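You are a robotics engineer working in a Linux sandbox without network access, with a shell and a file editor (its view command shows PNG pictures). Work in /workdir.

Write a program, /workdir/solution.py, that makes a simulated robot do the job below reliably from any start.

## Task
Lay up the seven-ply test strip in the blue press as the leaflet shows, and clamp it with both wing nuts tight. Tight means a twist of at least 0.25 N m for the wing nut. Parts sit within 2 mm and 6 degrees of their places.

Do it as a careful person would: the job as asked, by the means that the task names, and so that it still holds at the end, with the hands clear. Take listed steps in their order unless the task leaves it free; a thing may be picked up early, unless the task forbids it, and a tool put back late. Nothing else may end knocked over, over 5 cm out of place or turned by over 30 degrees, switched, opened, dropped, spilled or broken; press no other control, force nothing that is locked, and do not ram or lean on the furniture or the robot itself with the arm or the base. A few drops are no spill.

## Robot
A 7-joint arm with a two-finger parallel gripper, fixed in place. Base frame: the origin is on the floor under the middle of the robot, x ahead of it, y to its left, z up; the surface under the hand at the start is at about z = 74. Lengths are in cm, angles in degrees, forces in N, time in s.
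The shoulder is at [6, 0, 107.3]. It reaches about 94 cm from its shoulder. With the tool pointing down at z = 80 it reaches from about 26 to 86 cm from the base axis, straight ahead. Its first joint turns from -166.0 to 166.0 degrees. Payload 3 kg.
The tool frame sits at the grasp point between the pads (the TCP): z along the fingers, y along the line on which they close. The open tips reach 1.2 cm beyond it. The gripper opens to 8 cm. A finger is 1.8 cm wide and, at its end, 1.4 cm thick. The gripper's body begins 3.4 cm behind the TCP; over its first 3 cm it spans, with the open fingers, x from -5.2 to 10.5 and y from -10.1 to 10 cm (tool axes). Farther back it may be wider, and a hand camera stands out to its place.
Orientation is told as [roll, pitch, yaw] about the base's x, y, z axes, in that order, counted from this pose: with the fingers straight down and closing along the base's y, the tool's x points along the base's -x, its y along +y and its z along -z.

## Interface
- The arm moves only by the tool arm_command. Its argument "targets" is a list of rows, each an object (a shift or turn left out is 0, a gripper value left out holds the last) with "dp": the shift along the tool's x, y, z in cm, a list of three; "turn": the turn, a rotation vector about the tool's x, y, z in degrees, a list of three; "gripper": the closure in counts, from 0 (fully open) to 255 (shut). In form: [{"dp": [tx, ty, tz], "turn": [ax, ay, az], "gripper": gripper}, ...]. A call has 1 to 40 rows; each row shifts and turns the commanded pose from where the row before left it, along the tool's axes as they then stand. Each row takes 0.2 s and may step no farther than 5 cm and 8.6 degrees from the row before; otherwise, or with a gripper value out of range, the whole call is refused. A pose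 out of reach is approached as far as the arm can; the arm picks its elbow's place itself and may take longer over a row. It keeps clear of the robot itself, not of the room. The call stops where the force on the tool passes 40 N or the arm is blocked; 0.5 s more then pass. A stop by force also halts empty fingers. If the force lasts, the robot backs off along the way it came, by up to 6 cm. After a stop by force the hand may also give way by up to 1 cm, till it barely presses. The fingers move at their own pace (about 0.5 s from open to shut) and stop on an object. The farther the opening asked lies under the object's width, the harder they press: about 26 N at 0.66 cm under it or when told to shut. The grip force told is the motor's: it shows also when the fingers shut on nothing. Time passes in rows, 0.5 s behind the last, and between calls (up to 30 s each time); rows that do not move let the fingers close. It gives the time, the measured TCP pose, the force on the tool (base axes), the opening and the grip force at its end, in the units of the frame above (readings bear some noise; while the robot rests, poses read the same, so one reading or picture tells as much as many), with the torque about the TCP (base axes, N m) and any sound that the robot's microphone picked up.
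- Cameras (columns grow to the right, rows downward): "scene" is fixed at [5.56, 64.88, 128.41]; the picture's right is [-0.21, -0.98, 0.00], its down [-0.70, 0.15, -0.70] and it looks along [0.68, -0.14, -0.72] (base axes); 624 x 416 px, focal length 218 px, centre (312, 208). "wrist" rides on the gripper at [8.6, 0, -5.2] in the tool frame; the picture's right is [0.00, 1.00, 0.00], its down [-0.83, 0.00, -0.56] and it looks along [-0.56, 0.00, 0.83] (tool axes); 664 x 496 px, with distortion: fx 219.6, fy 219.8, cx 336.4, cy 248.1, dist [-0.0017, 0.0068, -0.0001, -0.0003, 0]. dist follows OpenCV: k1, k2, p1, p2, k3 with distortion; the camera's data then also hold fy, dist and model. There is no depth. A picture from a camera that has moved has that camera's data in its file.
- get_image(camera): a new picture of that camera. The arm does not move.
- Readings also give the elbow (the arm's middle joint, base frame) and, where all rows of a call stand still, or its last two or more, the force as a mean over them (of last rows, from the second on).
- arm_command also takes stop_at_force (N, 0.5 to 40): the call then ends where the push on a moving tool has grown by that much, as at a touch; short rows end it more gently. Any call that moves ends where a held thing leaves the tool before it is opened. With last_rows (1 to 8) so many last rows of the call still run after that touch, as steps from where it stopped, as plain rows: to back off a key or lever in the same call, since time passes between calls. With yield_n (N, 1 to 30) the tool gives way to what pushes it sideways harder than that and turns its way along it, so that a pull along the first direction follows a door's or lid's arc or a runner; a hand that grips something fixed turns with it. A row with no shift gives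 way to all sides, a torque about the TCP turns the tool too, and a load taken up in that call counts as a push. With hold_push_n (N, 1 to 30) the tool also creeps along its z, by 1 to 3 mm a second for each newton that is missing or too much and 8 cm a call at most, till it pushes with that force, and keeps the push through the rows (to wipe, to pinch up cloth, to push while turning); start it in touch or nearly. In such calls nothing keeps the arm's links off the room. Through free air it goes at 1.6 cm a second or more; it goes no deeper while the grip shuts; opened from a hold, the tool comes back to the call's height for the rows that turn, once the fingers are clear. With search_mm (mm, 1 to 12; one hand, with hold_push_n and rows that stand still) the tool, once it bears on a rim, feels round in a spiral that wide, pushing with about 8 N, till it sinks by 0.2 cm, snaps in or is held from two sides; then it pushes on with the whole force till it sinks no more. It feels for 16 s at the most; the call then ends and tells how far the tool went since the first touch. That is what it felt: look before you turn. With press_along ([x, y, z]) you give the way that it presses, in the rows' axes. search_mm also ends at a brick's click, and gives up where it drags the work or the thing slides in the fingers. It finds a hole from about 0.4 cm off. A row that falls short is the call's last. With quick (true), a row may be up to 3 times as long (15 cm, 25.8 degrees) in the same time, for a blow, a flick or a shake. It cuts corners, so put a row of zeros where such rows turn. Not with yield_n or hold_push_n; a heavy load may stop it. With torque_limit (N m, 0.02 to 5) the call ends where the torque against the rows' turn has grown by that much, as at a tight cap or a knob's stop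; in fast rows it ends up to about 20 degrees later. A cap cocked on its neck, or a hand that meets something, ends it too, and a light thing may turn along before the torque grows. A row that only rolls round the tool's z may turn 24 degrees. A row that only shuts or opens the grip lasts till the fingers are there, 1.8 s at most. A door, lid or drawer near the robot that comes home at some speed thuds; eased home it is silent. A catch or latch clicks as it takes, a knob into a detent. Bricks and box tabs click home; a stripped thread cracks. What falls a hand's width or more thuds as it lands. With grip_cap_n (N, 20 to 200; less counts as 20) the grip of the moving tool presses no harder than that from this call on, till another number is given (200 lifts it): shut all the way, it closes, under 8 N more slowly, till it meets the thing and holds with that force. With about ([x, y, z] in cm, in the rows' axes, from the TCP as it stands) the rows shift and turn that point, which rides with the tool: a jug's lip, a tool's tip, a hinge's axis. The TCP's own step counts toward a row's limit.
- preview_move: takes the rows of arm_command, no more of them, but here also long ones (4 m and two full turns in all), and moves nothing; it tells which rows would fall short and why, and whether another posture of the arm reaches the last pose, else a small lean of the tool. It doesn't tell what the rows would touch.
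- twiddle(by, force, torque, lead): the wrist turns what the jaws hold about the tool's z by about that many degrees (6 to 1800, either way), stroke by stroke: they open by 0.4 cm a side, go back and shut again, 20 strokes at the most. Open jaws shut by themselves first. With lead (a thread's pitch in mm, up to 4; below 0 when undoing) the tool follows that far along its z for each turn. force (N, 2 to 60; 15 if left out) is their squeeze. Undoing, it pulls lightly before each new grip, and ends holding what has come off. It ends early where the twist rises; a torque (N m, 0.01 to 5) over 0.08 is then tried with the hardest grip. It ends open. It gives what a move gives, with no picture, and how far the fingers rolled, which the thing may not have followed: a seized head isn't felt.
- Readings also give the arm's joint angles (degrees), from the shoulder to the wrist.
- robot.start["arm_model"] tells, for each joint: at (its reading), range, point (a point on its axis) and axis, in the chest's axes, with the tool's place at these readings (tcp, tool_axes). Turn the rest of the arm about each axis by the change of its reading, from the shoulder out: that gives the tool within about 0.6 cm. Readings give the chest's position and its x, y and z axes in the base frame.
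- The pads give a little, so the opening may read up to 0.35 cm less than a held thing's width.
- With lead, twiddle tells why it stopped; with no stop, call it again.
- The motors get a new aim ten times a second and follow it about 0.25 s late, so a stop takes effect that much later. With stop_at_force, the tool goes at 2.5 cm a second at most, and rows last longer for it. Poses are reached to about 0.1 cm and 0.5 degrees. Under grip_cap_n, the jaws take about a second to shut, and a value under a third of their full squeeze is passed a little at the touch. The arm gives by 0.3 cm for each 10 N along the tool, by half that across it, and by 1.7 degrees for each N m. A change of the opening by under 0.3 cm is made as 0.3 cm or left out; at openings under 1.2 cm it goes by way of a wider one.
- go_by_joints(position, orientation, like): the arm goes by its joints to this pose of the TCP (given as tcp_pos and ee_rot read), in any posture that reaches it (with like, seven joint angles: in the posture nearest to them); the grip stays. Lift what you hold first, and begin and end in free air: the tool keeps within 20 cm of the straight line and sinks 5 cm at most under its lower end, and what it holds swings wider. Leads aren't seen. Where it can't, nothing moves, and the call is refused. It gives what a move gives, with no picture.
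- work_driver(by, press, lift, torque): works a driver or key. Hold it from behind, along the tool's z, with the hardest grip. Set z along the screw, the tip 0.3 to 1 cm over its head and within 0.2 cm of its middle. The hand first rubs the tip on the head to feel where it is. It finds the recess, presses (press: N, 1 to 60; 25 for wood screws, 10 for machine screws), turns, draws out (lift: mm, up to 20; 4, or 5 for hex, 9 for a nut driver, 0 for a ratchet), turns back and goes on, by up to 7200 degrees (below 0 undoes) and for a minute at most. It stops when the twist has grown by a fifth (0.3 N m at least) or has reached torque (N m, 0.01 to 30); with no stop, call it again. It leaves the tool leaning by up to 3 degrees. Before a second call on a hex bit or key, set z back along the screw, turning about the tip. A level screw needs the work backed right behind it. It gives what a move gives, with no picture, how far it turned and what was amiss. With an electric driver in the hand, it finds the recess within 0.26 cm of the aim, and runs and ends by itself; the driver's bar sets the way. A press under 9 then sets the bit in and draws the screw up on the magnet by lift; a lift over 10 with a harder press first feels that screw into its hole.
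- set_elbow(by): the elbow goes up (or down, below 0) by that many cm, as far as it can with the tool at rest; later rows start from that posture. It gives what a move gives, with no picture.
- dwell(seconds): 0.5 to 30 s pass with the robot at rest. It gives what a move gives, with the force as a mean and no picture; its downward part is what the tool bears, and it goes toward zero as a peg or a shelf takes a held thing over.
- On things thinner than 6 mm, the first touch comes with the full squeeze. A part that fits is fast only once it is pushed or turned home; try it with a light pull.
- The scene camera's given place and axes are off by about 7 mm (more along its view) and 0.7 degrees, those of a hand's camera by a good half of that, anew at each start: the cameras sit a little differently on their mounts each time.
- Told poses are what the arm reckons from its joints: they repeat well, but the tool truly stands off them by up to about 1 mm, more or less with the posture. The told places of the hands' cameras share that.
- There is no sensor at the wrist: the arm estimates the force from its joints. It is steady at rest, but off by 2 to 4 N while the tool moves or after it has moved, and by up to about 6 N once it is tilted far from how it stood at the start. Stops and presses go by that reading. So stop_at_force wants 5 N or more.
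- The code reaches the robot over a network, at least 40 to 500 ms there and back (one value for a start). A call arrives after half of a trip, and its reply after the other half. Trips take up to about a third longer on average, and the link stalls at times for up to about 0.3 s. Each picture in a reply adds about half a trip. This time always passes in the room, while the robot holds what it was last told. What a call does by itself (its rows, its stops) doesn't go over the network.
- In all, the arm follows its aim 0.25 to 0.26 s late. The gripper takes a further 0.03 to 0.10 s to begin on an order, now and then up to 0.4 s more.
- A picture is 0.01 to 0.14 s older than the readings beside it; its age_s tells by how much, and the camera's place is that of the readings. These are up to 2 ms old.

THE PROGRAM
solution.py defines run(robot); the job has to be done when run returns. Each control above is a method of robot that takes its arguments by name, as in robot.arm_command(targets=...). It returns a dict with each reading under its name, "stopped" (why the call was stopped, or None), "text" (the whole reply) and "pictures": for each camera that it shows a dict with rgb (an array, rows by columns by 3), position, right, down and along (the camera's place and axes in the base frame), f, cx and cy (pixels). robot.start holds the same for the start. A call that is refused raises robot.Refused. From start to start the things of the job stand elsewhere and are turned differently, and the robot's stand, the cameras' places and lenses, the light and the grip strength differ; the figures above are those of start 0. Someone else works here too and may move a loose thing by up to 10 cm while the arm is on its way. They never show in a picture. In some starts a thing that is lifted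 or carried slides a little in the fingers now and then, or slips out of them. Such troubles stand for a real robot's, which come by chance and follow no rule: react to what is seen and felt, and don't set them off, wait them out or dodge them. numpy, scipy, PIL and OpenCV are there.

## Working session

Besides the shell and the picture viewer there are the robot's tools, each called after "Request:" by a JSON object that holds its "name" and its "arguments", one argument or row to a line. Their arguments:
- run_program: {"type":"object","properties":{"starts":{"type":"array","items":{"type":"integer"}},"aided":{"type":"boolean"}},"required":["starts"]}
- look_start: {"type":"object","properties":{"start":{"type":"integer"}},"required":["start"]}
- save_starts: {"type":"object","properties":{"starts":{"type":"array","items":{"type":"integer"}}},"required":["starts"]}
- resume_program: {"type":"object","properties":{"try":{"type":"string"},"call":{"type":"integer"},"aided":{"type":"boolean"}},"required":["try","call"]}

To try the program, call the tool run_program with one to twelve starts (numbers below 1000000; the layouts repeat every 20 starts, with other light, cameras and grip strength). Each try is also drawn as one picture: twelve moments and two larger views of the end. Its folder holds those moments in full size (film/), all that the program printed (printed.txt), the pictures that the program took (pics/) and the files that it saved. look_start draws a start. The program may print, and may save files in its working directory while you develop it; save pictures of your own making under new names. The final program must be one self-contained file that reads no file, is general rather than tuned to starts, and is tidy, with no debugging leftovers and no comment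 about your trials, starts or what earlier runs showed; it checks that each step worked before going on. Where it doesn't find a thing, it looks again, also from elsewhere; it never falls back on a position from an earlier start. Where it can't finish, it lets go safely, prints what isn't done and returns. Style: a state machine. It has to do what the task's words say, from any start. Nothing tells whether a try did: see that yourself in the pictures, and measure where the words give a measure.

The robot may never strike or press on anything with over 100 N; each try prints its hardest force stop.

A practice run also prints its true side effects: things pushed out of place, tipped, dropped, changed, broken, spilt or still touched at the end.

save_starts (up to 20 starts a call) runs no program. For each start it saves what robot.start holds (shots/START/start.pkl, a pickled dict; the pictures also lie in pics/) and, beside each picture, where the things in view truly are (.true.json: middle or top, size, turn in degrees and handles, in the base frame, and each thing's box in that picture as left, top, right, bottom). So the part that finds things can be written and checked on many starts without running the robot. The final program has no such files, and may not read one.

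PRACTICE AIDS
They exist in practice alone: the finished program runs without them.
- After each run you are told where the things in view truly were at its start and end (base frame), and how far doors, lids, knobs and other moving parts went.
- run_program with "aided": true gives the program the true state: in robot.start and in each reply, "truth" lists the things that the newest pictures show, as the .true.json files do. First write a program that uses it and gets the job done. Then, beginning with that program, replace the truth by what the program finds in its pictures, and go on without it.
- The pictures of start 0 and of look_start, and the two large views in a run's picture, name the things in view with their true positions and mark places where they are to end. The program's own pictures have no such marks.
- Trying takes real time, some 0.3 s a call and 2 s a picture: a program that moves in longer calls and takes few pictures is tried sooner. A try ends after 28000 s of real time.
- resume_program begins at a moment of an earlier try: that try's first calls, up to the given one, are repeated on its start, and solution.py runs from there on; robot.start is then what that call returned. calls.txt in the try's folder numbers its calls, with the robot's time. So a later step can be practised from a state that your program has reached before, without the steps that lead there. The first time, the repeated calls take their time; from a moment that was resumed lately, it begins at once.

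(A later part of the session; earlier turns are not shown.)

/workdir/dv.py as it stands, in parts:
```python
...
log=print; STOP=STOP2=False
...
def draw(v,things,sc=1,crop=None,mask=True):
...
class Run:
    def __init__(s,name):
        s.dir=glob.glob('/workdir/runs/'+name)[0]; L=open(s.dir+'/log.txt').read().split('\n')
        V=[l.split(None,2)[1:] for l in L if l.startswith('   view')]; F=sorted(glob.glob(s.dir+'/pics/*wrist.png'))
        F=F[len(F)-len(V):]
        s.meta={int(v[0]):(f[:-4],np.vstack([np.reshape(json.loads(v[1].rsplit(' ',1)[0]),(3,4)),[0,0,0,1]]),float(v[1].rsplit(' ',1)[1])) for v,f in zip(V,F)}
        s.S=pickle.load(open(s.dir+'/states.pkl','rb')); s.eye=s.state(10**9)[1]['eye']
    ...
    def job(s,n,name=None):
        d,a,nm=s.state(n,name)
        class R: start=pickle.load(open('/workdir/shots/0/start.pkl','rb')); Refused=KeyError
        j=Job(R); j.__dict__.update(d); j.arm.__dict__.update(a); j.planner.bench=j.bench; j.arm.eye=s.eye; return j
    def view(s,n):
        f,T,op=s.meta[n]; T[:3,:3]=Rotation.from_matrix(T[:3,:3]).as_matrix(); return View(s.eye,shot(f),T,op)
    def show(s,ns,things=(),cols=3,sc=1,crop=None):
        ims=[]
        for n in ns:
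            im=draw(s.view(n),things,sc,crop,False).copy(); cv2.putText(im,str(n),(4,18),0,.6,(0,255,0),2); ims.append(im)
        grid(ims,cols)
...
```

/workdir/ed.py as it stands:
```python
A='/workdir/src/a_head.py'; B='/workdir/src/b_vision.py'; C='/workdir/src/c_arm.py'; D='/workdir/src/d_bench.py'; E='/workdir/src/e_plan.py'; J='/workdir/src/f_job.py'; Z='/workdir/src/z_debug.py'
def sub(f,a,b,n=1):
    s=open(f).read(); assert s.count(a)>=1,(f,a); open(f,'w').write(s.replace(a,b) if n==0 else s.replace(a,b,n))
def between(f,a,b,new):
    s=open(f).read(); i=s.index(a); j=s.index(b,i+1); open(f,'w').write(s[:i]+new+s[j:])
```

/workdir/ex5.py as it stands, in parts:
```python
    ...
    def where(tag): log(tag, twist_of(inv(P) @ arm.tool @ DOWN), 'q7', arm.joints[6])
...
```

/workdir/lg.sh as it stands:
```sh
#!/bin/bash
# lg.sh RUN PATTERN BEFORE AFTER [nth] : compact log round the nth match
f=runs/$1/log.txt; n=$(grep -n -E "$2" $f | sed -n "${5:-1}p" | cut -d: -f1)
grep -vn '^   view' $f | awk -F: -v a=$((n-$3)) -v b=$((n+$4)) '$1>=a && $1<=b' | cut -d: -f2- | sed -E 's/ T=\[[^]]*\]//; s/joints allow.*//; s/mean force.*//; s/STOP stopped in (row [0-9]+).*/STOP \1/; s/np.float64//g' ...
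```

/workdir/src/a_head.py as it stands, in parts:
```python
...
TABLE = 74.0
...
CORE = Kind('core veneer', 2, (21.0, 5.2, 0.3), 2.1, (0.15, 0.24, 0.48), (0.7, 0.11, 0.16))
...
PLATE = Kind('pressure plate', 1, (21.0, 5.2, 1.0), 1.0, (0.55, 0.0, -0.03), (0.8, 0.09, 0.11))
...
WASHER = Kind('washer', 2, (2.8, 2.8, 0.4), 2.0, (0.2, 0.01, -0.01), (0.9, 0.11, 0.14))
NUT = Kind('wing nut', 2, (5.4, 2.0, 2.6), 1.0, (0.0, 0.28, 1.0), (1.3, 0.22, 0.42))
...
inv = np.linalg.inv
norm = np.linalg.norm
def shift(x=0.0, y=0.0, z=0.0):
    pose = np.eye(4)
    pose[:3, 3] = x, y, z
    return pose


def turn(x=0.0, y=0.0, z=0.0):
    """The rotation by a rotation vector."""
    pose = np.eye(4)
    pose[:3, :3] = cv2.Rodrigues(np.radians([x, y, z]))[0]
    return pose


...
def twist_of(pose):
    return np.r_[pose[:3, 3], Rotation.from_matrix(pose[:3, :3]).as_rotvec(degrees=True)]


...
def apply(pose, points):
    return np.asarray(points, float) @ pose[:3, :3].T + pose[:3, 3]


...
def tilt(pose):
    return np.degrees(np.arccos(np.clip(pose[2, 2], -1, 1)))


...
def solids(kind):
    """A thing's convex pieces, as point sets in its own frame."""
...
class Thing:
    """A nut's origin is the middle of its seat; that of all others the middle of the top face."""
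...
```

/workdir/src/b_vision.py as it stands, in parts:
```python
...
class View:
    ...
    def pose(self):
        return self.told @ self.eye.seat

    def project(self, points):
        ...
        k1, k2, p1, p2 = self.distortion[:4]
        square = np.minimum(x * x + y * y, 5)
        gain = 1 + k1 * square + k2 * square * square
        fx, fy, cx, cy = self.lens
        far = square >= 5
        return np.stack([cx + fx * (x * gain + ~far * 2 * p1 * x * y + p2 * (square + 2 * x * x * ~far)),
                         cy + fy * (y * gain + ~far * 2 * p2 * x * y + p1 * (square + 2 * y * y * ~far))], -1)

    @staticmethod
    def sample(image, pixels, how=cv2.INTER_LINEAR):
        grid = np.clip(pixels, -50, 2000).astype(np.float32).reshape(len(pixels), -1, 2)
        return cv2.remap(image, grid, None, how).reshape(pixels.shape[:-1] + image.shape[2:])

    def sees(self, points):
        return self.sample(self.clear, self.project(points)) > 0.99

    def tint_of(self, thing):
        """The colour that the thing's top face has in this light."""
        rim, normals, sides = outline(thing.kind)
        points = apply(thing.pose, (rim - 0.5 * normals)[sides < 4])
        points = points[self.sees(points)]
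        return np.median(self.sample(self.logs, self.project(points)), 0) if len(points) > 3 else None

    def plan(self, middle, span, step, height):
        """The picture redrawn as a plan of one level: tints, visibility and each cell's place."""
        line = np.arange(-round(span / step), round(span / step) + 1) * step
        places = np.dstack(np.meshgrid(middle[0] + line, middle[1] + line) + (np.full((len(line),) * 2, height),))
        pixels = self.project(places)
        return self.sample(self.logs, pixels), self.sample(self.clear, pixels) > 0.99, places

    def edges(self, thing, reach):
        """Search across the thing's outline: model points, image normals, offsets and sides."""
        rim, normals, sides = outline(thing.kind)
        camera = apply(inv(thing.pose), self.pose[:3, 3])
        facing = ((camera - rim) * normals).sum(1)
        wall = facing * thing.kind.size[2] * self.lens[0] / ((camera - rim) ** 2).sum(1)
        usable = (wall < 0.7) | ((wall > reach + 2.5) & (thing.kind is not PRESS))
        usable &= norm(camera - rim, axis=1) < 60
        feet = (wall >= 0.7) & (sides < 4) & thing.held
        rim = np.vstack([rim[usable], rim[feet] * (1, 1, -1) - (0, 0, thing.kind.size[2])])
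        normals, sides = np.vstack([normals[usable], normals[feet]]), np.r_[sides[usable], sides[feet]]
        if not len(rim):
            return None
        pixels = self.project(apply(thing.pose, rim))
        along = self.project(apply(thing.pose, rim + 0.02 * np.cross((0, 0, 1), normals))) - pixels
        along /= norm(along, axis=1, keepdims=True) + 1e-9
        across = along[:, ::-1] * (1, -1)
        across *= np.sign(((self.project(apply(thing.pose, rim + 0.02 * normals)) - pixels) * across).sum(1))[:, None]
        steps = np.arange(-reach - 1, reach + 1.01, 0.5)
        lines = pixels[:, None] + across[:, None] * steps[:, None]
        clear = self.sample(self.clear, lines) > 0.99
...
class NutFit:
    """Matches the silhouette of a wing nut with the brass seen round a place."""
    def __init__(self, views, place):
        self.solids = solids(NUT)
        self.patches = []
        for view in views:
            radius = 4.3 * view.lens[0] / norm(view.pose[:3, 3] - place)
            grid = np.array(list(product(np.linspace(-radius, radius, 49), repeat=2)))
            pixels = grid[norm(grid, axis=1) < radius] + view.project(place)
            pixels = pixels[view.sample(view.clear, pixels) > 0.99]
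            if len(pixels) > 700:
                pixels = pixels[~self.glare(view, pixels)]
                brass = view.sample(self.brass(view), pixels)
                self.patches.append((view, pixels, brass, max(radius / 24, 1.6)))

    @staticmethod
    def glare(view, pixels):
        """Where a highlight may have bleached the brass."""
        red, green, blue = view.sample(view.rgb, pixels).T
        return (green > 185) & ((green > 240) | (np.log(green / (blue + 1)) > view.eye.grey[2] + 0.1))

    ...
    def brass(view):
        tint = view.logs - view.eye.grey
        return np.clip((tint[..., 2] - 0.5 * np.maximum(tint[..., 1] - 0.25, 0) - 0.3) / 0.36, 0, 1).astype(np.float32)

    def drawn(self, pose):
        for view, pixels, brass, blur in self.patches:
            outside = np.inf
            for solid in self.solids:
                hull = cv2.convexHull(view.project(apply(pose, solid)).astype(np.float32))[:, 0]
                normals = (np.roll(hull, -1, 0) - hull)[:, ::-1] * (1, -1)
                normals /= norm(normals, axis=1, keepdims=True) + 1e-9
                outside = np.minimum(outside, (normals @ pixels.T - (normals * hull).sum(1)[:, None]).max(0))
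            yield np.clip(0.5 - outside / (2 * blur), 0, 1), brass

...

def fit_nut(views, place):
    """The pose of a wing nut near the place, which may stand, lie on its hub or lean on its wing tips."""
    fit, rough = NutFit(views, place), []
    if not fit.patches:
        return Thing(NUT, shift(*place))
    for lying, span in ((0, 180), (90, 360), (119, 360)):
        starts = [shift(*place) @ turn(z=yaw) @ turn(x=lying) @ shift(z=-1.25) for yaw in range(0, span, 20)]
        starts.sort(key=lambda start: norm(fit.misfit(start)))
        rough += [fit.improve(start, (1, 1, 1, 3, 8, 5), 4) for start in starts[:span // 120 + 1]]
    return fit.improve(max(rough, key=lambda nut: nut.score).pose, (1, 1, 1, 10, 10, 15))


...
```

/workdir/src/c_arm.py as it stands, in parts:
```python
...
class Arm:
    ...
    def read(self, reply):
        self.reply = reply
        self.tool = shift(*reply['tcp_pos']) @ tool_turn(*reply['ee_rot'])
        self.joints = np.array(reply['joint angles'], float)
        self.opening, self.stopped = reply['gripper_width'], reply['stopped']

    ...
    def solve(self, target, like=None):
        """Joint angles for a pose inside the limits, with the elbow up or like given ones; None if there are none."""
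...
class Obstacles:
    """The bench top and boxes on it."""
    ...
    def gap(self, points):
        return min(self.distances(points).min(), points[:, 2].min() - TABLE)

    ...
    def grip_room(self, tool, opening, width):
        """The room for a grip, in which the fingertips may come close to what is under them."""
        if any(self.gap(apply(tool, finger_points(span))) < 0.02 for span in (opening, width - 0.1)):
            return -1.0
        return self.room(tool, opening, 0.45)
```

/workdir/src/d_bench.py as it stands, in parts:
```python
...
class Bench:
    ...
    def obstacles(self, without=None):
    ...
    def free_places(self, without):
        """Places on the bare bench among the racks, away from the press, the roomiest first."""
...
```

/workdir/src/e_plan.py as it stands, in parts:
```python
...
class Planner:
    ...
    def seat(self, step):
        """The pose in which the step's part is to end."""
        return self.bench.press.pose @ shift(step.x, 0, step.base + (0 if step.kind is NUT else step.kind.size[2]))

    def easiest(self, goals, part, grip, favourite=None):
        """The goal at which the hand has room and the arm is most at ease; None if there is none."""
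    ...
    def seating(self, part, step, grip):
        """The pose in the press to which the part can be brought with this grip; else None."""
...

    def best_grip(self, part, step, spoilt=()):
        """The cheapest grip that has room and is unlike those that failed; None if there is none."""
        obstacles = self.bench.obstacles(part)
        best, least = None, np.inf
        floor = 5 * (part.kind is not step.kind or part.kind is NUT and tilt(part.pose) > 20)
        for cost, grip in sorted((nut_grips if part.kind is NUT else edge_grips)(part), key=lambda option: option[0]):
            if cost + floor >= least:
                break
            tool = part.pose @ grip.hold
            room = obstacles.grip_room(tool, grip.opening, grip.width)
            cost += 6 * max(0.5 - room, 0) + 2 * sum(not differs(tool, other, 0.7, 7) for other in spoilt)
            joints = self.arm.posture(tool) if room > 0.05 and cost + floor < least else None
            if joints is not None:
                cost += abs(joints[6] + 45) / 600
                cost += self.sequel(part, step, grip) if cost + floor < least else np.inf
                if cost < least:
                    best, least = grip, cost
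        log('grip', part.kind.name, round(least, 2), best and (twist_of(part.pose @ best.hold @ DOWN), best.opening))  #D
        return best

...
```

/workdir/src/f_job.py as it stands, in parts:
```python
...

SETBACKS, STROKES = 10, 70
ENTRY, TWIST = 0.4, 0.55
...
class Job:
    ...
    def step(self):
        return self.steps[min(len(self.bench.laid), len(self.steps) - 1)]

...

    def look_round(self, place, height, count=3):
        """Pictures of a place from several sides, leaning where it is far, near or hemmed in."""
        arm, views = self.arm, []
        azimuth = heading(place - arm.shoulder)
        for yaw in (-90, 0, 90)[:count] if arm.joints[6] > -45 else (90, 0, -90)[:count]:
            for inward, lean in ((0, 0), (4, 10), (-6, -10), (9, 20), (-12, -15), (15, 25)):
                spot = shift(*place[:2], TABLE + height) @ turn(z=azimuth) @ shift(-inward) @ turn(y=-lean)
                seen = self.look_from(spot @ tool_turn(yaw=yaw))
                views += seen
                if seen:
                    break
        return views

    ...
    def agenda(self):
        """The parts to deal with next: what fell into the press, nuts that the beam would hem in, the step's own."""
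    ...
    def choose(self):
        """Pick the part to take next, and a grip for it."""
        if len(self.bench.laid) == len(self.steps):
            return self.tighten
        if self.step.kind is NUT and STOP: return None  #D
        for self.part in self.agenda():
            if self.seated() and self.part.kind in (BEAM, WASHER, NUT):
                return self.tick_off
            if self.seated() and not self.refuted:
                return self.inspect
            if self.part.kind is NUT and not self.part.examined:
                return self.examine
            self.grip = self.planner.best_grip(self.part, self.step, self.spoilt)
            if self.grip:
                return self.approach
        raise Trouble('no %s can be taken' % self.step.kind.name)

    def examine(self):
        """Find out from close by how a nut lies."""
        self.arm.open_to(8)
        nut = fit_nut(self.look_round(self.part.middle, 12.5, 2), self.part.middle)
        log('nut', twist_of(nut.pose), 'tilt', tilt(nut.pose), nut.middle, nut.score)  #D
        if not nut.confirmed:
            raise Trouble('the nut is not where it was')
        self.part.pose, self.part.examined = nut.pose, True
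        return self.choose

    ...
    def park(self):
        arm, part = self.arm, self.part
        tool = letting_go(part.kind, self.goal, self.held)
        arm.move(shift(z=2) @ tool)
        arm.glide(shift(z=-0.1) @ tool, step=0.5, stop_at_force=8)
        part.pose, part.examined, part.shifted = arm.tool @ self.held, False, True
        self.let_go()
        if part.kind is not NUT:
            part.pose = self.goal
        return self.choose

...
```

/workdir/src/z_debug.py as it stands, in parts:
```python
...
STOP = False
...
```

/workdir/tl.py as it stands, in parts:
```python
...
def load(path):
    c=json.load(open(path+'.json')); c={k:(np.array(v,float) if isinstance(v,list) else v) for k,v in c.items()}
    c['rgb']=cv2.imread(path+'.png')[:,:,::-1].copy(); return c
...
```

View /workdir/v/m.png

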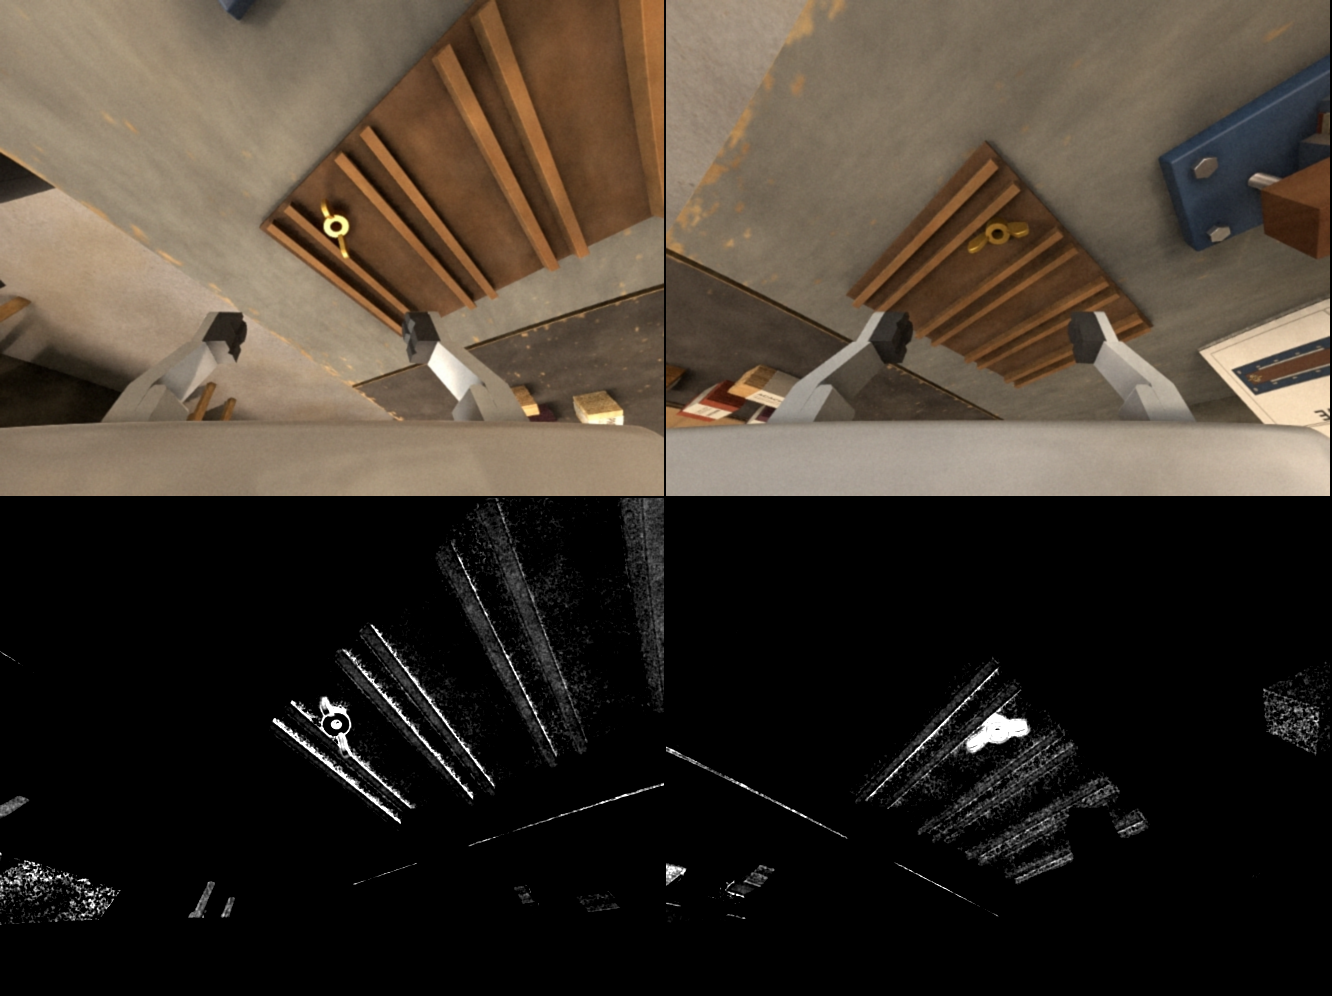

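```bash
cd /workdir && cat > t5.py <<'E'
from dv import *
Ps,Ns=[],[]
for name in ('021_start2','021_start7','021_start10','021_start11','021_start12','019_*','018_*','017_*'):
  for d in sorted(glob.glob('runs/'+name)):
    try: r=Run(d[5:])
    except Exception as e: continue
    k=0
    for i,x in enumerate(r.S[:-1]):
        if x[1]=='examine' and k<3:
            vs=[r.view(n) for n in r.meta if x[0]<n<=r.S[i+1][0]]
            if not vs: continue
            try: j=r.job(x[0],'examine')
            except Exception: continue
            nut=fit_nut(vs,j.part.middle); k+=1
            if nut.score<0.8 and not(d.endswith('021_start7') and k==2): continue
            for v in vs:
                m=np.zeros(v.clear.shape,np.uint8)
                for s in solids(NUT): cv2.fillConvexPoly(m,cv2.convexHull(v.project(apply(nut.pose,s)).round().astype(np.int32)),1)
                inner=cv2.erode(m,np.ones((3,3),np.uint8))>0; outer=(cv2.dilate(m,np.ones((9,9),np.uint8))==0)&(v.clear>0)
                F=np.dstack([v.rgb,np.zeros(m.shape+(3,))+v.eye.grey])
                Ps.append(F[inner]); N=F[outer]; Ns.append(N[::23])
pickle.dump((Ps,Ns),open('brass.pkl','wb')); print(len(Ps),sum(map(len,Ps)),sum(map(len,Ns)))
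E
python t5.py; cat > t6.py <<'E'
import pickle,numpy as np,cv2
Ps,Ns=pickle.load(open('brass.pkl','rb')); P=np.vstack(Ps);N=np.vstack(Ns)
ims=[]
for off in (4,16):
  row=[]
  for lo,hi in ((0,45),(45,90),(90,255)):
    im=np.zeros((400,330,3),np.uint8)
    for X,ch in ((N,2),(P,1)):
        X=X[(X[:,1]>=lo)&(X[:,1]<hi)]; L=np.log(X[:,:3]+off); t1=L[:,0]-L[:,1]-X[:,4]; t2=L[:,1]-L[:,2]-X[:,5]
        H=np.histogram2d(t2,t1,bins=(100,82),range=((-.2,2.3),(-.2,.9)))[0]
        im[:,:328,ch]=cv2.resize(np.clip(np.log1p(H)*50,0,255).astype(np.uint8),None,fx=4,fy=4,interpolation=0)
    for t in np.arange(0,2.3,.5): cv2.line(im,(0,int((t+.2)*160)),(330,int((t+.2)*160)),(90,60,0)); 
    for t in np.arange(0,.9,.2): cv2.line(im,(int((t+.2)/1.1*328),0),(int((t+.2)/1.1*328),400),(90,60,0))
    row.append(im)
  ims.append(np.hstack(row))
cv2.imwrite('v/m.png',np.vstack(ims))
E
python t6.py
```

```text
24 21200 260053
```

View /workdir/v/m.png

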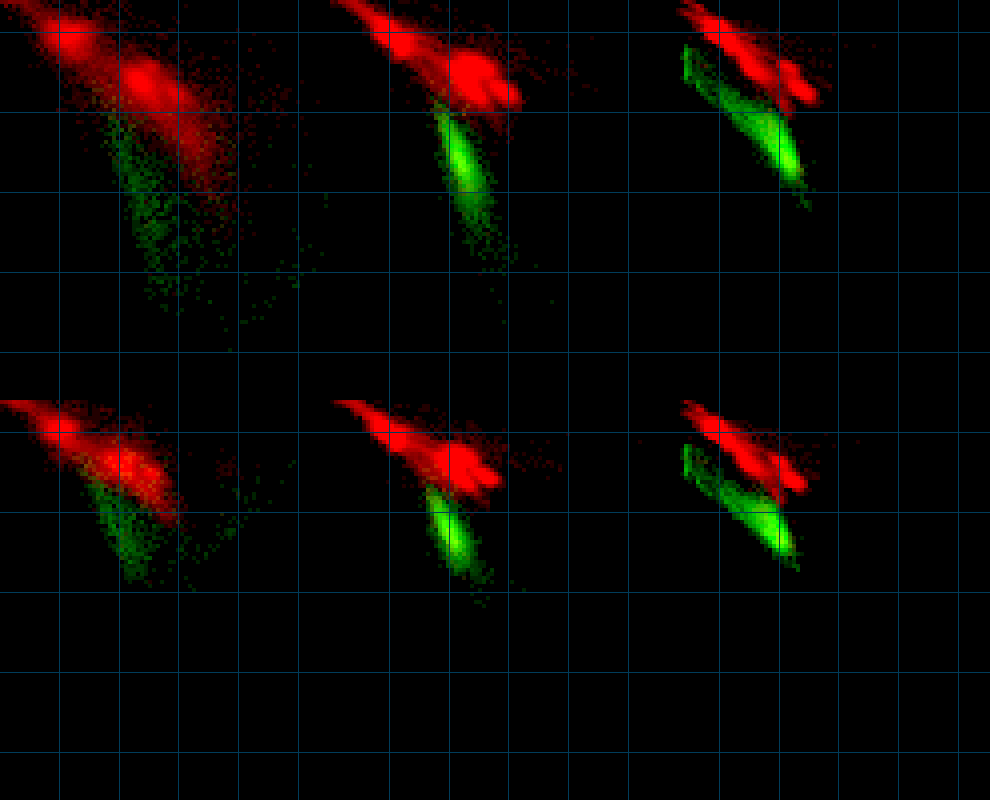

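```bash
cd /workdir && python - <<'E'
from ed import *
sub(B,'''def fit_nut(views, place):
    """The pose of a wing nut near the place, which may stand, lie on its hub or lean on its wing tips."""
    fit, rough = NutFit(views, place), []
    if not fit.patches:
        return Thing(NUT, shift(*place))
    for lying, span in ((0, 180), (90, 360), (119, 360)):
        starts = [shift(*place) @''','''def fit_nut(views, place):
    """The pose of a wing nut near the place, which may stand, lie on its hub or lean on its wing tips."""
    fit, rough = NutFit(views, place), []
    if not fit.patches:
        return Thing(NUT, shift(*place))
    for middle, (lying, span) in product((place, fit.centre(place)), ((0, 180), (90, 360), (119, 360))):
        starts = [shift(*middle) @''')
sub(B,"starts[:span // 120 + 1]]","starts[:span // 180]]")
sub(B,'''    def drawn(self, pose):''','''    def centre(self, place):
        """The point near the place at which the lines of sight to the brass meet."""
        stiffness, pull = 0.02 * np.eye(3), 0.02 * place
        for view, pixels, brass, _ in self.patches:
            pixel = (brass ** 2 @ pixels + view.project(place)) / (brass @ brass + 1)
            ray = view.pose[:3, :3] @ np.r_[(pixel - view.lens[2:]) / view.lens[:2], 1]
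            across = np.eye(3) - np.outer(ray, ray) / (ray @ ray)
            stiffness, pull = stiffness + across, pull + across @ view.pose[:3, 3]
        return np.linalg.solve(stiffness, pull)

    def drawn(self, pose):''')
E
cat > t5.py <<'E'
from dv import *
def mk(slope,dark,knee=.25):
    def brass(view):
        tint = view.logs - view.eye.grey
        g=view.rgb[...,1]
        return np.clip((tint[..., 2] - slope * np.maximum(tint[..., 1] - knee, 0) - 0.3 - dark*np.maximum(3.8-view.logs[...,0],0)) / 0.36, 0, 1).astype(np.float32)
    return staticmethod(brass)
V=[(0.5,0),(1.5,0),(1.5,.4),(2.5,.4),(2.5,.4,.3),(2,.8,.28)]
for s,ns in ((2,(335,354,629,650)),(7,(366,387)),(10,(353,373,394,462)),(11,(337,357)),(12,(339,359))):
    r=Run('021_start%d'%s)
    for n in ns:
        i=min((i for i,x in enumerate(r.S[:-1]) if x[1]=='examine'),key=lambda i:abs(r.S[i][0]-n)); x=r.S[i]
        vs=[r.view(n) for n in r.meta if x[0]<n<=r.S[i+1][0]]; j=r.job(x[0],'examine'); out=[]
        for v in V:
            NutFit.brass=mk(*v); nut=fit_nut(vs,j.part.middle); out.append('%3d %.2f z%.2f'%(tilt(nut.pose),nut.score,nut.middle[2]-74))
        print(s,x[0],' | '.join(out))
E
python t5.py
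```

```text
2 334  89 0.89 z0.90 |  89 0.89 z0.90 |  89 0.89 z0.90 |  89 0.90 z0.91 |  89 0.88 z0.90 |  89 0.89 z0.90
2 354 118 0.91 z0.78 | 118 0.91 z0.78 | 118 0.91 z0.79 | 118 0.91 z0.79 | 118 0.91 z0.79 | 118 0.91 z0.79
2 628 116 0.37 z0.32 | 116 0.37 z0.32 | 116 0.37 z0.32 | 116 0.37 z0.32 | 116 0.37 z0.32 | 116 0.37 z0.32
2 650  90 0.90 z0.88 |  90 0.91 z0.88 |  91 0.91 z0.90 |  91 0.91 z0.90 |  91 0.91 z0.90 |  91 0.92 z0.90
7 365  89 0.91 z0.88 |  89 0.91 z0.88 |  89 0.91 z0.88 |  89 0.91 z0.88 |  89 0.91 z0.88 |  89 0.91 z0.88
7 386   7 0.39 z2.12 |   6 0.51 z2.05 |   4 0.59 z2.07 |   4 0.64 z2.10 |   5 0.51 z2.11 |   4 0.54 z2.11
10 352  89 0.89 z1.74 |  88 0.90 z1.74 |  89 0.90 z1.74 |  88 0.90 z1.74 |  89 0.89 z1.75 |  89 0.90 z1.75
10 372  90 0.92 z0.96 |  90 0.92 z0.96 |  89 0.92 z0.96 |  89 0.92 z0.96 |  89 0.92 z0.96 |  89 0.92 z0.96
10 393   0 0.88 z1.16 |   0 0.88 z1.16 |   0 0.87 z1.16 |   0 0.86 z1.16 |   0 0.87 z1.16 |   0 0.86 z1.16
10 461   0 0.88 z1.15 |   0 0.88 z1.15 |   0 0.86 z1.15 |   0 0.86 z1.15 |   0 0.86 z1.15 |   0 0.85 z1.15
11 336  84 0.83 z1.83 |  84 0.84 z1.83 |  85 0.85 z1.85 |  85 0.86 z1.85 |  85 0.83 z1.86 |  86 0.84 z1.87
11 356   2 0.85 z1.13 |   2 0.84 z1.13 |   2 0.83 z1.13 |   2 0.83 z1.13 |   2 0.83 z1.13 |   2 0.82 z1.13
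12 337  90 0.92 z0.93 |  90 0.92 z0.93 |  90 0.92 z0.93 |  90 0.92 z0.93 |  90 0.92 z0.93 |  90 0.92 z0.94
12 358   1 0.88 z1.20 |   1 0.88 z1.20 |   1 0.86 z1.20 |   1 0.86 z1.20 |   1 0.86 z1.20 |   1 0.84 z1.20
```

```bash
cd /workdir && python - <<'E'
from ed import *
sub(B,"""        return np.clip((tint[..., 2] - 0.5 * np.maximum(tint[..., 1] - 0.25, 0) - 0.3) / 0.36, 0, 1).astype(np.float32)
""","""        reddish, dark = np.maximum(tint[..., 1] - 0.25, 0), np.maximum(3.8 - view.logs[..., 0], 0)
        return np.clip((tint[..., 2] - 2.5 * reddish - 0.4 * dark - 0.3) / 0.36, 0, 1).astype(np.float32)
""")
E
cat > t5.py <<'E'
from dv import *
r=Run('021_start2'); j=r.job(628,'examine'); vs=[n for n in r.meta if 628<n<636]
nut=fit_nut([r.view(n) for n in vs[:2]],j.part.middle)
print(vs,j.part.middle,nut.middle)
r.show(vs[:2],[nut],cols=2,sc=2,crop=(200,120,470,340))
E
python t5.py; ./lg.sh 021_start2 'TROUBLE' 22 0 2
```

```text
[631, 633] [41.37 22.84 75.03] [41.37 23.13 74.32]
  in hand [ 0.01  0.02 -0.15 -1.95  4.76  0.59] 0.92 
   #623 go_ t=1217 p=[41.27, 22.44, 87.57] r=[-1.7, -4.8, 73.0] F=[1.5, 1.8, 2.0] w=5.31 g=28  
  in hand [ 0.03 -0.04 -0.02  0.    0.   -0.  ] 0.9 
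== park [17 laid] after call 624 t=1217 cpu=462
   #625 arm t=1218 p=[41.22, 22.49, 77.34] r=[-1.7, -4.8, 73.0] F=[-0.7, 0.8, 0.2] w=5.31 g=28  
   #626 arm t=1220 p=[41.25, 22.5, 75.37] r=[-1.7, -4.8, 73.0] F=[0.0, 1.0, 1.1] w=5.31 g=28 STOP row 5
   #627 arm t=1221 p=[41.24, 22.5, 75.39] r=[-1.6, -4.8, 73.0] F=[0.3, 1.1, 1.0] w=6.43 g=0  
   #628 arm t=1223 p=[41.21, 22.46, 87.67] r=[-1.7, -4.8, 73.0] F=[0.4, 1.7, 0.6] w=6.43 g=0  
== choose [17 laid] after call 628 t=1223 cpu=462
== examine [17 laid] after call 628 t=1223 cpu=462
   #629 arm t=1224 p=[41.22, 22.48, 87.66] r=[-1.7, -4.8, 72.6] F=[0.7, 1.0, 0.0] w=8.00 g=0  
   #630 go_ t=1226 p=[41.36, 22.9, 86.45] r=[0.2, -0.1, 123.0] F=[0.2, -0.6, 1.8] w=8.00 g=0  
   #632 go_ t=1229 p=[41.4, 22.87, 86.47] r=[-0.1, -0.1, 33.0] F=[-0.1, 1.9, 2.8] w=8.00 g=0  
  nut [ 41.79  24.14  74.8  115.6   -5.58 -21.39] tilt 114.60675653747572 [41.43 23.11 74.3 ] 0.3687562449582972
  TROUBLE the nut is not where it was
```

View /workdir/v/m.png

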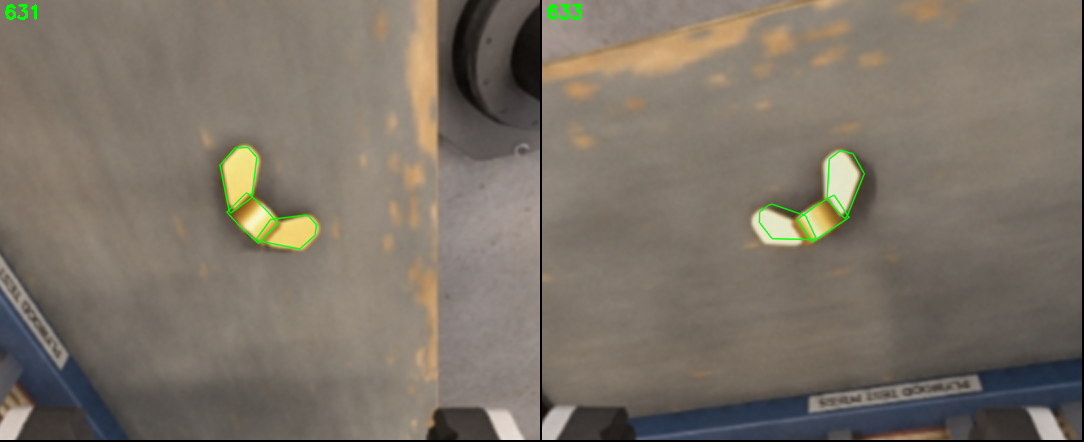

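```bash
cd /workdir && cat > t5.py <<'E'
from dv import *
def mk(thr):
    def init(self, views, place):
        self.solids = solids(NUT); self.patches = []
        for view in views:
            radius = 4.3 * view.lens[0] / norm(view.pose[:3, 3] - place)
            grid = np.array(list(product(np.linspace(-radius, radius, 49), repeat=2)))
            pixels = grid[norm(grid, axis=1) < radius] + view.project(place)
            pixels = pixels[view.sample(view.clear, pixels) > 0.99]
            if len(pixels) > 700:
                red, green, blue = view.sample(view.rgb, pixels).T
                yellow=np.log(green / (blue + 1)) - view.eye.grey[2]
                lit=(green>185)&(yellow>thr)
                gl=(green > 185) & ((green > 240) | (yellow > 0.1)) & ~lit
                brass = np.maximum(view.sample(self.brass(view), pixels),lit)
                self.patches.append((view, pixels[~gl], brass[~gl], max(radius / 24, 1.6)))
    return init
V=[9,.5,.35,.25]
for s,ns in ((2,(335,354,629,650)),(7,(366,387)),(10,(353,373,394,462)),(11,(337,357)),(12,(339,359))):
    r=Run('021_start%d'%s)
    for n in ns:
        i=min((i for i,x in enumerate(r.S[:-1]) if x[1]=='examine'),key=lambda i:abs(r.S[i][0]-n)); x=r.S[i]
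        vs=[r.view(n) for n in r.meta if x[0]<n<=r.S[i+1][0]]; j=r.job(x[0],'examine'); out=[]
        for v in V:
            NutFit.__init__=mk(v); nut=fit_nut(vs,j.part.middle); out.append('%3d %.2f z%.2f'%(tilt(nut.pose),nut.score,nut.middle[2]-74))
        print(s,x[0],' | '.join(out))
E
python t5.py
```

```text
2 334  89 0.90 z0.91 |  89 0.90 z0.91 |  89 0.90 z0.92 |  89 0.90 z0.92
2 354 118 0.91 z0.79 | 118 0.91 z0.81 | 118 0.91 z0.82 | 118 0.91 z0.82
2 628 116 0.37 z0.32 | 116 0.47 z0.32 | 117 0.59 z0.42 | 117 0.60 z0.41
2 650  91 0.91 z0.90 |  91 0.92 z0.90 |  91 0.92 z0.91 |  91 0.92 z0.91
7 365  89 0.91 z0.88 |  89 0.91 z0.89 |  89 0.91 z0.89 |  89 0.91 z0.89
7 386   4 0.64 z2.10 |   4 0.64 z2.11 |   4 0.64 z2.11 |   3 0.66 z2.10
10 352  88 0.90 z1.74 |  88 0.90 z1.74 |  88 0.90 z1.74 |  88 0.90 z1.74
10 372  89 0.92 z0.96 |  89 0.92 z0.96 |  89 0.92 z0.96 |  89 0.92 z0.96
10 393   0 0.86 z1.16 |   0 0.86 z1.16 |   0 0.86 z1.16 |   0 0.86 z1.16
10 461   0 0.86 z1.15 |   0 0.86 z1.15 |   0 0.86 z1.15 |   0 0.86 z1.15
11 336  85 0.86 z1.85 |  85 0.87 z1.85 |  85 0.87 z1.85 |  85 0.87 z1.85
11 356   2 0.83 z1.13 |   2 0.83 z1.13 |   2 0.83 z1.13 |   2 0.83 z1.14
12 337  90 0.92 z0.93 |  90 0.92 z0.93 |  90 0.92 z0.94 |  90 0.92 z0.94
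12 358   1 0.86 z1.20 |   1 0.86 z1.20 |   1 0.86 z1.21 |   1 0.86 z1.21
```

```bash
cd /workdir && cat > e1.py <<'E'
from ed import *
sub(B,"""                pixels = pixels[~self.glare(view, pixels)]
                brass = view.sample(self.brass(view), pixels)
                self.patches.append((view, pixels, brass, max(radius / 24, 1.6)))
""","""                brass, bleached = self.brass(view, pixels)
                self.patches.append((view, pixels[~bleached], brass[~bleached], max(radius / 24, 1.6)))
""")
between(B,"    @staticmethod\n    def glare","    def centre(",'''    @staticmethod
    def brass(view, pixels):
        """How like brass each pixel is, and where a highlight leaves that open."""
        logs, (_, green, blue) = view.sample(view.logs, pixels), view.sample(view.rgb, pixels).T
        _, reddish, yellowish = (logs - view.eye.grey).T
        brass = (yellowish - 2.5 * np.maximum(reddish - 0.25, 0) - 0.4 * np.maximum(3.8 - logs[:, 0], 0) - 0.3) / 0.36
        gleam = np.where(green > 185, np.log((green + 1) / (blue + 1)) - view.eye.grey[2], 0)
        return np.clip(brass, gleam > 0.35, 1), (gleam <= 0.35) & ((gleam > 0.1) | (green > 240))

''')
sub(J,"""    def look_round(self, place, height, count=3):""","""    def look_round(self, place, height):""")
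sub(J,"""        for yaw in (-90, 0, 90)[:count] if arm.joints[6] > -45 else (90, 0, -90)[:count]:
""","""        for yaw in np.array((-80, 0, 80) if arm.joints[6] > -45 else (80, 0, -80)) + (0, 30, -30)[self.setbacks % 3]:
""")
sub(J,"self.look_round(self.part.middle, 12.5, 2)","self.look_round(self.part.middle, 12.5)")
between(E,"    @staticmethod\n    def standing","    def best_grip",'''    @staticmethod
    def resting(nut, grip):
        """How a nut so held can be set on the bench: upright enough to stand, else flat on its hub, else as it is."""
        axis = np.cross(grip.hold[:3, 2], (0, 0, -1))
        poses = [turn(*(slant * axis / (norm(axis) + 1e-9))) for slant in range(0, 23, 2)]
        poses += [turn(x=90 * np.sign(grip.hold[1, 2] * -1 or 1)), shift(*-nut.pose[:3, 3]) @ nut.pose]
        for pose in poses:
            pose = shift(z=TABLE - apply(pose, np.vstack(solids(NUT)))[:, 2].min()) @ pose
            if Obstacles().grip_room(pose @ grip.hold, grip.opening, grip.width) > 0.12:
                break
        return pose

    def parking(self, part, grip):
        """A pose aside for the part: a nut on the bare bench, any other on a vacant place of its rack."""
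        if part.kind is not NUT:
            others = self.bench.obstacles(part)
            homes = [home.pose for home in self.bench.homes if home.kind.size == part.kind.size
                     and others.gap(apply(shift(z=0.25) @ home.pose, solids(part.kind)[0])) > 0.05]
            flips = range(0, 360, 30 if part.kind is WASHER else 180)
            return self.easiest([home @ turn(z=flip) for home, flip in product(homes, flips)], part, grip)
        pose = self.resting(part, grip)
        for x, y, _ in self.bench.free_places(part):
            goal = self.easiest([shift(x, y) @ turn(z=yaw) @ pose for yaw in range(0, 360, 20)], part, grip, -45)
            if goal is not None:
                return goal
        return None

    def sequel(self, part, step, grip):
        """The cost of what follows a grip: nothing if the part can go straight to its seat."""
        if self.seating(part, step, grip) is not None:
            return 0
        slant = tilt(self.resting(part, grip)) if part.kind is NUT else 90
        return 5 + slant / 6 if slant < 30 else 11 + max(slant - 95, 0) / 5

''')
sub(E,"turn(x=90 * np.sign(grip.hold[1, 2] * -1 or 1))","turn(x=np.copysign(90, -grip.hold[1, 2]))")
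sub(J,"""        part.pose, part.examined, part.shifted = arm.tool @ self.held, False, True
""","""        part.pose, part.examined, part.shifted = arm.tool @ self.held, False, True
        self.setbacks += 1
""")
sub(J,"""        if self.step.kind is NUT and STOP: return None  #D
""","""        if self.setbacks > SETBACKS:
            return self.give_up
        if self.step.kind is NUT and STOP: return None  #D
""")
sub(J,"SETBACKS, STROKES = 10, 70","SETBACKS, STROKES = 14, 70")
E
python e1.py; cat > t5.py <<'E'
from dv import *
r=Run('021_start2')
for n in (373,393,413,433):
    j=r.job(n,'choose'); j.part=[t for t in j.agenda()][0]; t=time.time()
    g=j.planner.best_grip(j.part,j.step); print(tilt(j.part.pose),tilt(j.planner.resting(j.part,g)),time.time()-t)
for s,kind in ((4,CORE),(9,PLATE)):
    r=Run('021_start%d'%s); j=r.job(10**6,'choose'); L=open(r.dir+'/log.txt').read(); 
    n=int(re.findall(r'== choose \[\d+ laid\] after call (\d+)',L[:L.index('can be taken')])[-1]); j=r.job(n,'choose')
    p=j.agenda()[0]; print(s,n,twist_of(p.pose),'press',twist_of(j.bench.press.pose),'rel',twist_of(inv(j.bench.press.pose)@p.pose),'leaf',twist_of(inv(j.bench.press.pose)@j.bench.leaflet.pose), j.arm.shoulder)
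    print([(t.kind.name[:5],apply(inv(j.bench.press.pose),t.middle).round(1).tolist()) for t in j.bench.waiting])
E
python t5.py | sed 's/np.float64//g'; ls runs/021_start9 runs/021_start9/film | head -30
```

```text
grip wing nut 11.09 (array([ 40.86,  23.8 ,  75.28,  -0.  ,   0.  , 130.54]), (6.84032036633301))
119.38942366774582 90.0 20.18867826461792
grip wing nut 11.01 (array([41.6 , 23.21, 75.28, -0.  ,  0.  , 70.96]), (6.841960545050091))
119.24979309795076 90.0 21.002635717391968
grip wing nut 11.01 (array([41.56, 23.27, 75.28,  0.  , -0.  , 70.99]), (6.8402405237435575))
119.70457597487663 90.0 21.756635904312134
grip wing nut 11.02 (array([41.37, 23.27, 75.28, -0.  , -0.  , 91.1 ]), (6.845234526146228))
120.31214180582481 90.0 21.605389833450317
4 175 [ 87.92  19.85  76.08  -0.05  -0.05 118.82] press [ 56.17  40.61  75.86   0.     0.   134.95] rel [-37.12  -7.8    0.22  -0.06   0.02 -16.13] leaf [ -0.37 -20.91  -1.85   0.     0.06  -0.14] [  6.     0.   107.29]
[('cross', [46.5, 8.6, 0.3]), ('cross', [46.0, 0.3, 0.3]), ('press', [8.9, 19.2, -0.9]), ('clamp', [-0.3, 10.4, 1.2]), ('cross', [36.8, 0.9, 0.3]), ('core ', [-37.1, -7.8, 0.2]), ('face ', [-34.6, 0.0, 0.2]), ('washe', [42.2, -11.2, 0.1]), ('washe', [47.9, -10.7, 0.1]), ('wing ', [9.1, -11.7, -0.9]), ('wing ', [-6.7, -13.0, -1.0]), ('nut b', [37.5, -11.6, -1.2])]
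9 264 [ 57.49  40.1   74.98  -0.    -0.06 129.65] press [ 45.48  37.23  75.89   0.     0.   135.13] rel [ -6.49 -10.51  -0.91  -0.04  -0.02  -5.48] leaf [  2.07 -16.88  -1.76   0.01  -0.02   1.91] [  6.     0.   107.29]
[('press', [-6.5, -10.5, -0.9]), ('clamp', [1.2, 15.1, 1.2]), ('washe', [42.3, -7.2, 0.1]), ('washe', [48.1, -7.1, 0.0]), ('wing ', [12.0, -9.8, -0.9]), ('wing ', [29.2, -17.3, -0.7]), ('nut b', [35.6, -7.3, -1.3])]
runs/021_start9:
calls.txt
film
film.png
log.txt
pics
printed.txt
solution.py
states.pkl

runs/021_start9/film:
00_0s.png
01_43s.png
02_66s.png
03_118s.png
04_149s.png
05_185s.png
06_219s.png
07_274s.png
08_348s.png
09_432s.png
10_537s.png
11_659s.png
```

```bash
cd /workdir && cat > t5.py <<'E'
from dv import *
r=Run('021_start9'); vs=sorted(n for n in r.meta if n>264)[:2]
ims=[draw(r.view(n),[],mask=False) for n in vs]
r=Run('021_start4'); vs=sorted(n for n in r.meta if n>175)[:2]
ims+=[draw(r.view(n),[],mask=False) for n in vs]
grid(ims,2)
E
python t5.py; python - <<'E'
import json,glob
for f in sorted(glob.glob('/workdir/shots/9/pics/*.true.json'))[:1]:
    d=json.load(open(f)); d=d if isinstance(d,list) else d.get('things',d)
    for t in d: print(str(t)[:210])
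E
```

```text
{'name': 'face veneer', 'centre': [66.6, 7.5, 75.9], 'size': [21.0, 5.2, 0.3], 'yaw': -52.0, 'tilt': 0, 'foot_top_z': [75.8, 76.1], 'box': [35, 175, 121, 198]}
{'name': 'crossband', 'centre': [1.7, 54.7, 76.0], 'size': [7.0, 5.2, 0.4], 'yaw': -43.0, 'tilt': 0, 'foot_top_z': [75.8, 76.2], 'box': [359, 115, 387, 135]}
{'name': 'crossband', 'centre': [8.7, 48.7, 76.0], 'size': [7.0, 5.2, 0.4], 'yaw': -41.0, 'tilt': 0, 'foot_top_z': [75.8, 76.2], 'box': [327, 119, 355, 139]}
{'name': 'crossband', 'centre': [15.7, 42.8, 76.0], 'size': [7.0, 5.2, 0.4], 'yaw': -42.0, 'tilt': 0, 'foot_top_z': [75.8, 76.2], 'box': [295, 124, 322, 144]}
{'name': 'core veneer', 'centre': [72.9, 12.8, 75.9], 'size': [21.0, 5.2, 0.3], 'yaw': -50.0, 'tilt': 0, 'foot_top_z': [75.8, 76.1], 'box': [25, 207, 114, 229]}
{'name': 'crossband', 'centre': [7.0, 61.0, 76.0], 'size': [7.0, 5.2, 0.4], 'yaw': -38.0, 'tilt': 0, 'foot_top_z': [75.8, 76.2], 'box': [365, 141, 394, 163]}
{'name': 'crossband', 'centre': [14.0, 55.0, 76.0], 'size': [7.0, 5.2, 0.4], 'yaw': -40.0, 'tilt': 0, 'foot_top_z': [75.8, 76.2], 'box': [332, 146, 361, 167]}
{'name': 'crossband', 'centre': [21.0, 49.1, 76.0], 'size': [7.0, 5.2, 0.4], 'yaw': -40.0, 'tilt': 0, 'foot_top_z': [75.8, 76.2], 'box': [299, 150, 327, 172]}
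{'name': 'core veneer', 'centre': [85.7, 23.0, 75.9], 'size': [21.0, 5.2, 0.3], 'yaw': -51.0, 'tilt': 0, 'foot_top_z': [75.8, 76.1], 'box': [3, 273, 99, 300]}
{'name': 'crossband', 'centre': [12.4, 67.3, 76.0], 'size': [7.0, 5.2, 0.4], 'yaw': -43.0, 'tilt': 0, 'foot_top_z': [75.8, 76.2], 'box': [372, 170, 401, 191]}
{'name': 'crossband', 'centre': [19.4, 61.4, 76.0], 'size': [7.0, 5.2, 0.4], 'yaw': -42.0, 'tilt': 0, 'foot_top_z': [75.8, 76.2], 'box': [338, 174, 367, 196]}
{'name': 'crossband', 'centre': [26.4, 55.4, 76.0], 'size': [7.0, 5.2, 0.4], 'yaw': -39.0, 'tilt': 0, 'foot_top_z': [75.8, 76.2], 'box': [303, 179, 333, 202]}
{'name': 'face veneer', 'centre': [79.2, 18.1, 75.9], 'size': [21.0, 5.2, 0.3], 'yaw': -51.0, 'tilt': 0, 'foot_top_z': [75.8, 76.1], 'box': [16, 239, 108, 264]}
{'name': 'pressure plate', 'centre': [57.6, 40.0, 74.5], 'size': [21.0, 5.2, 1.0], 'yaw': -51.0, 'tilt': 0, 'foot_top_z': [74.0, 75.0], 'box': [148, 232, 235, 254]}
{'name': 'clamp beam', 'centre': [34.1, 27.3, 75.5], 'size': [32.0, 4.0, 3.0], 'yaw': -58.0, 'tilt': 0, 'foot_top_z': [74.0, 77.0], 'box': [160, 129, 281, 164]}
{'name': 'thick washer', 'centre': [16.7, 76.0, 75.8], 'size': [2.8, 2.7, 0.4], 'yaw': -44.0, 'tilt': 0, 'foot_top_z': [75.6, 76.0], 'box': [397, 208, 409, 219]}
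```

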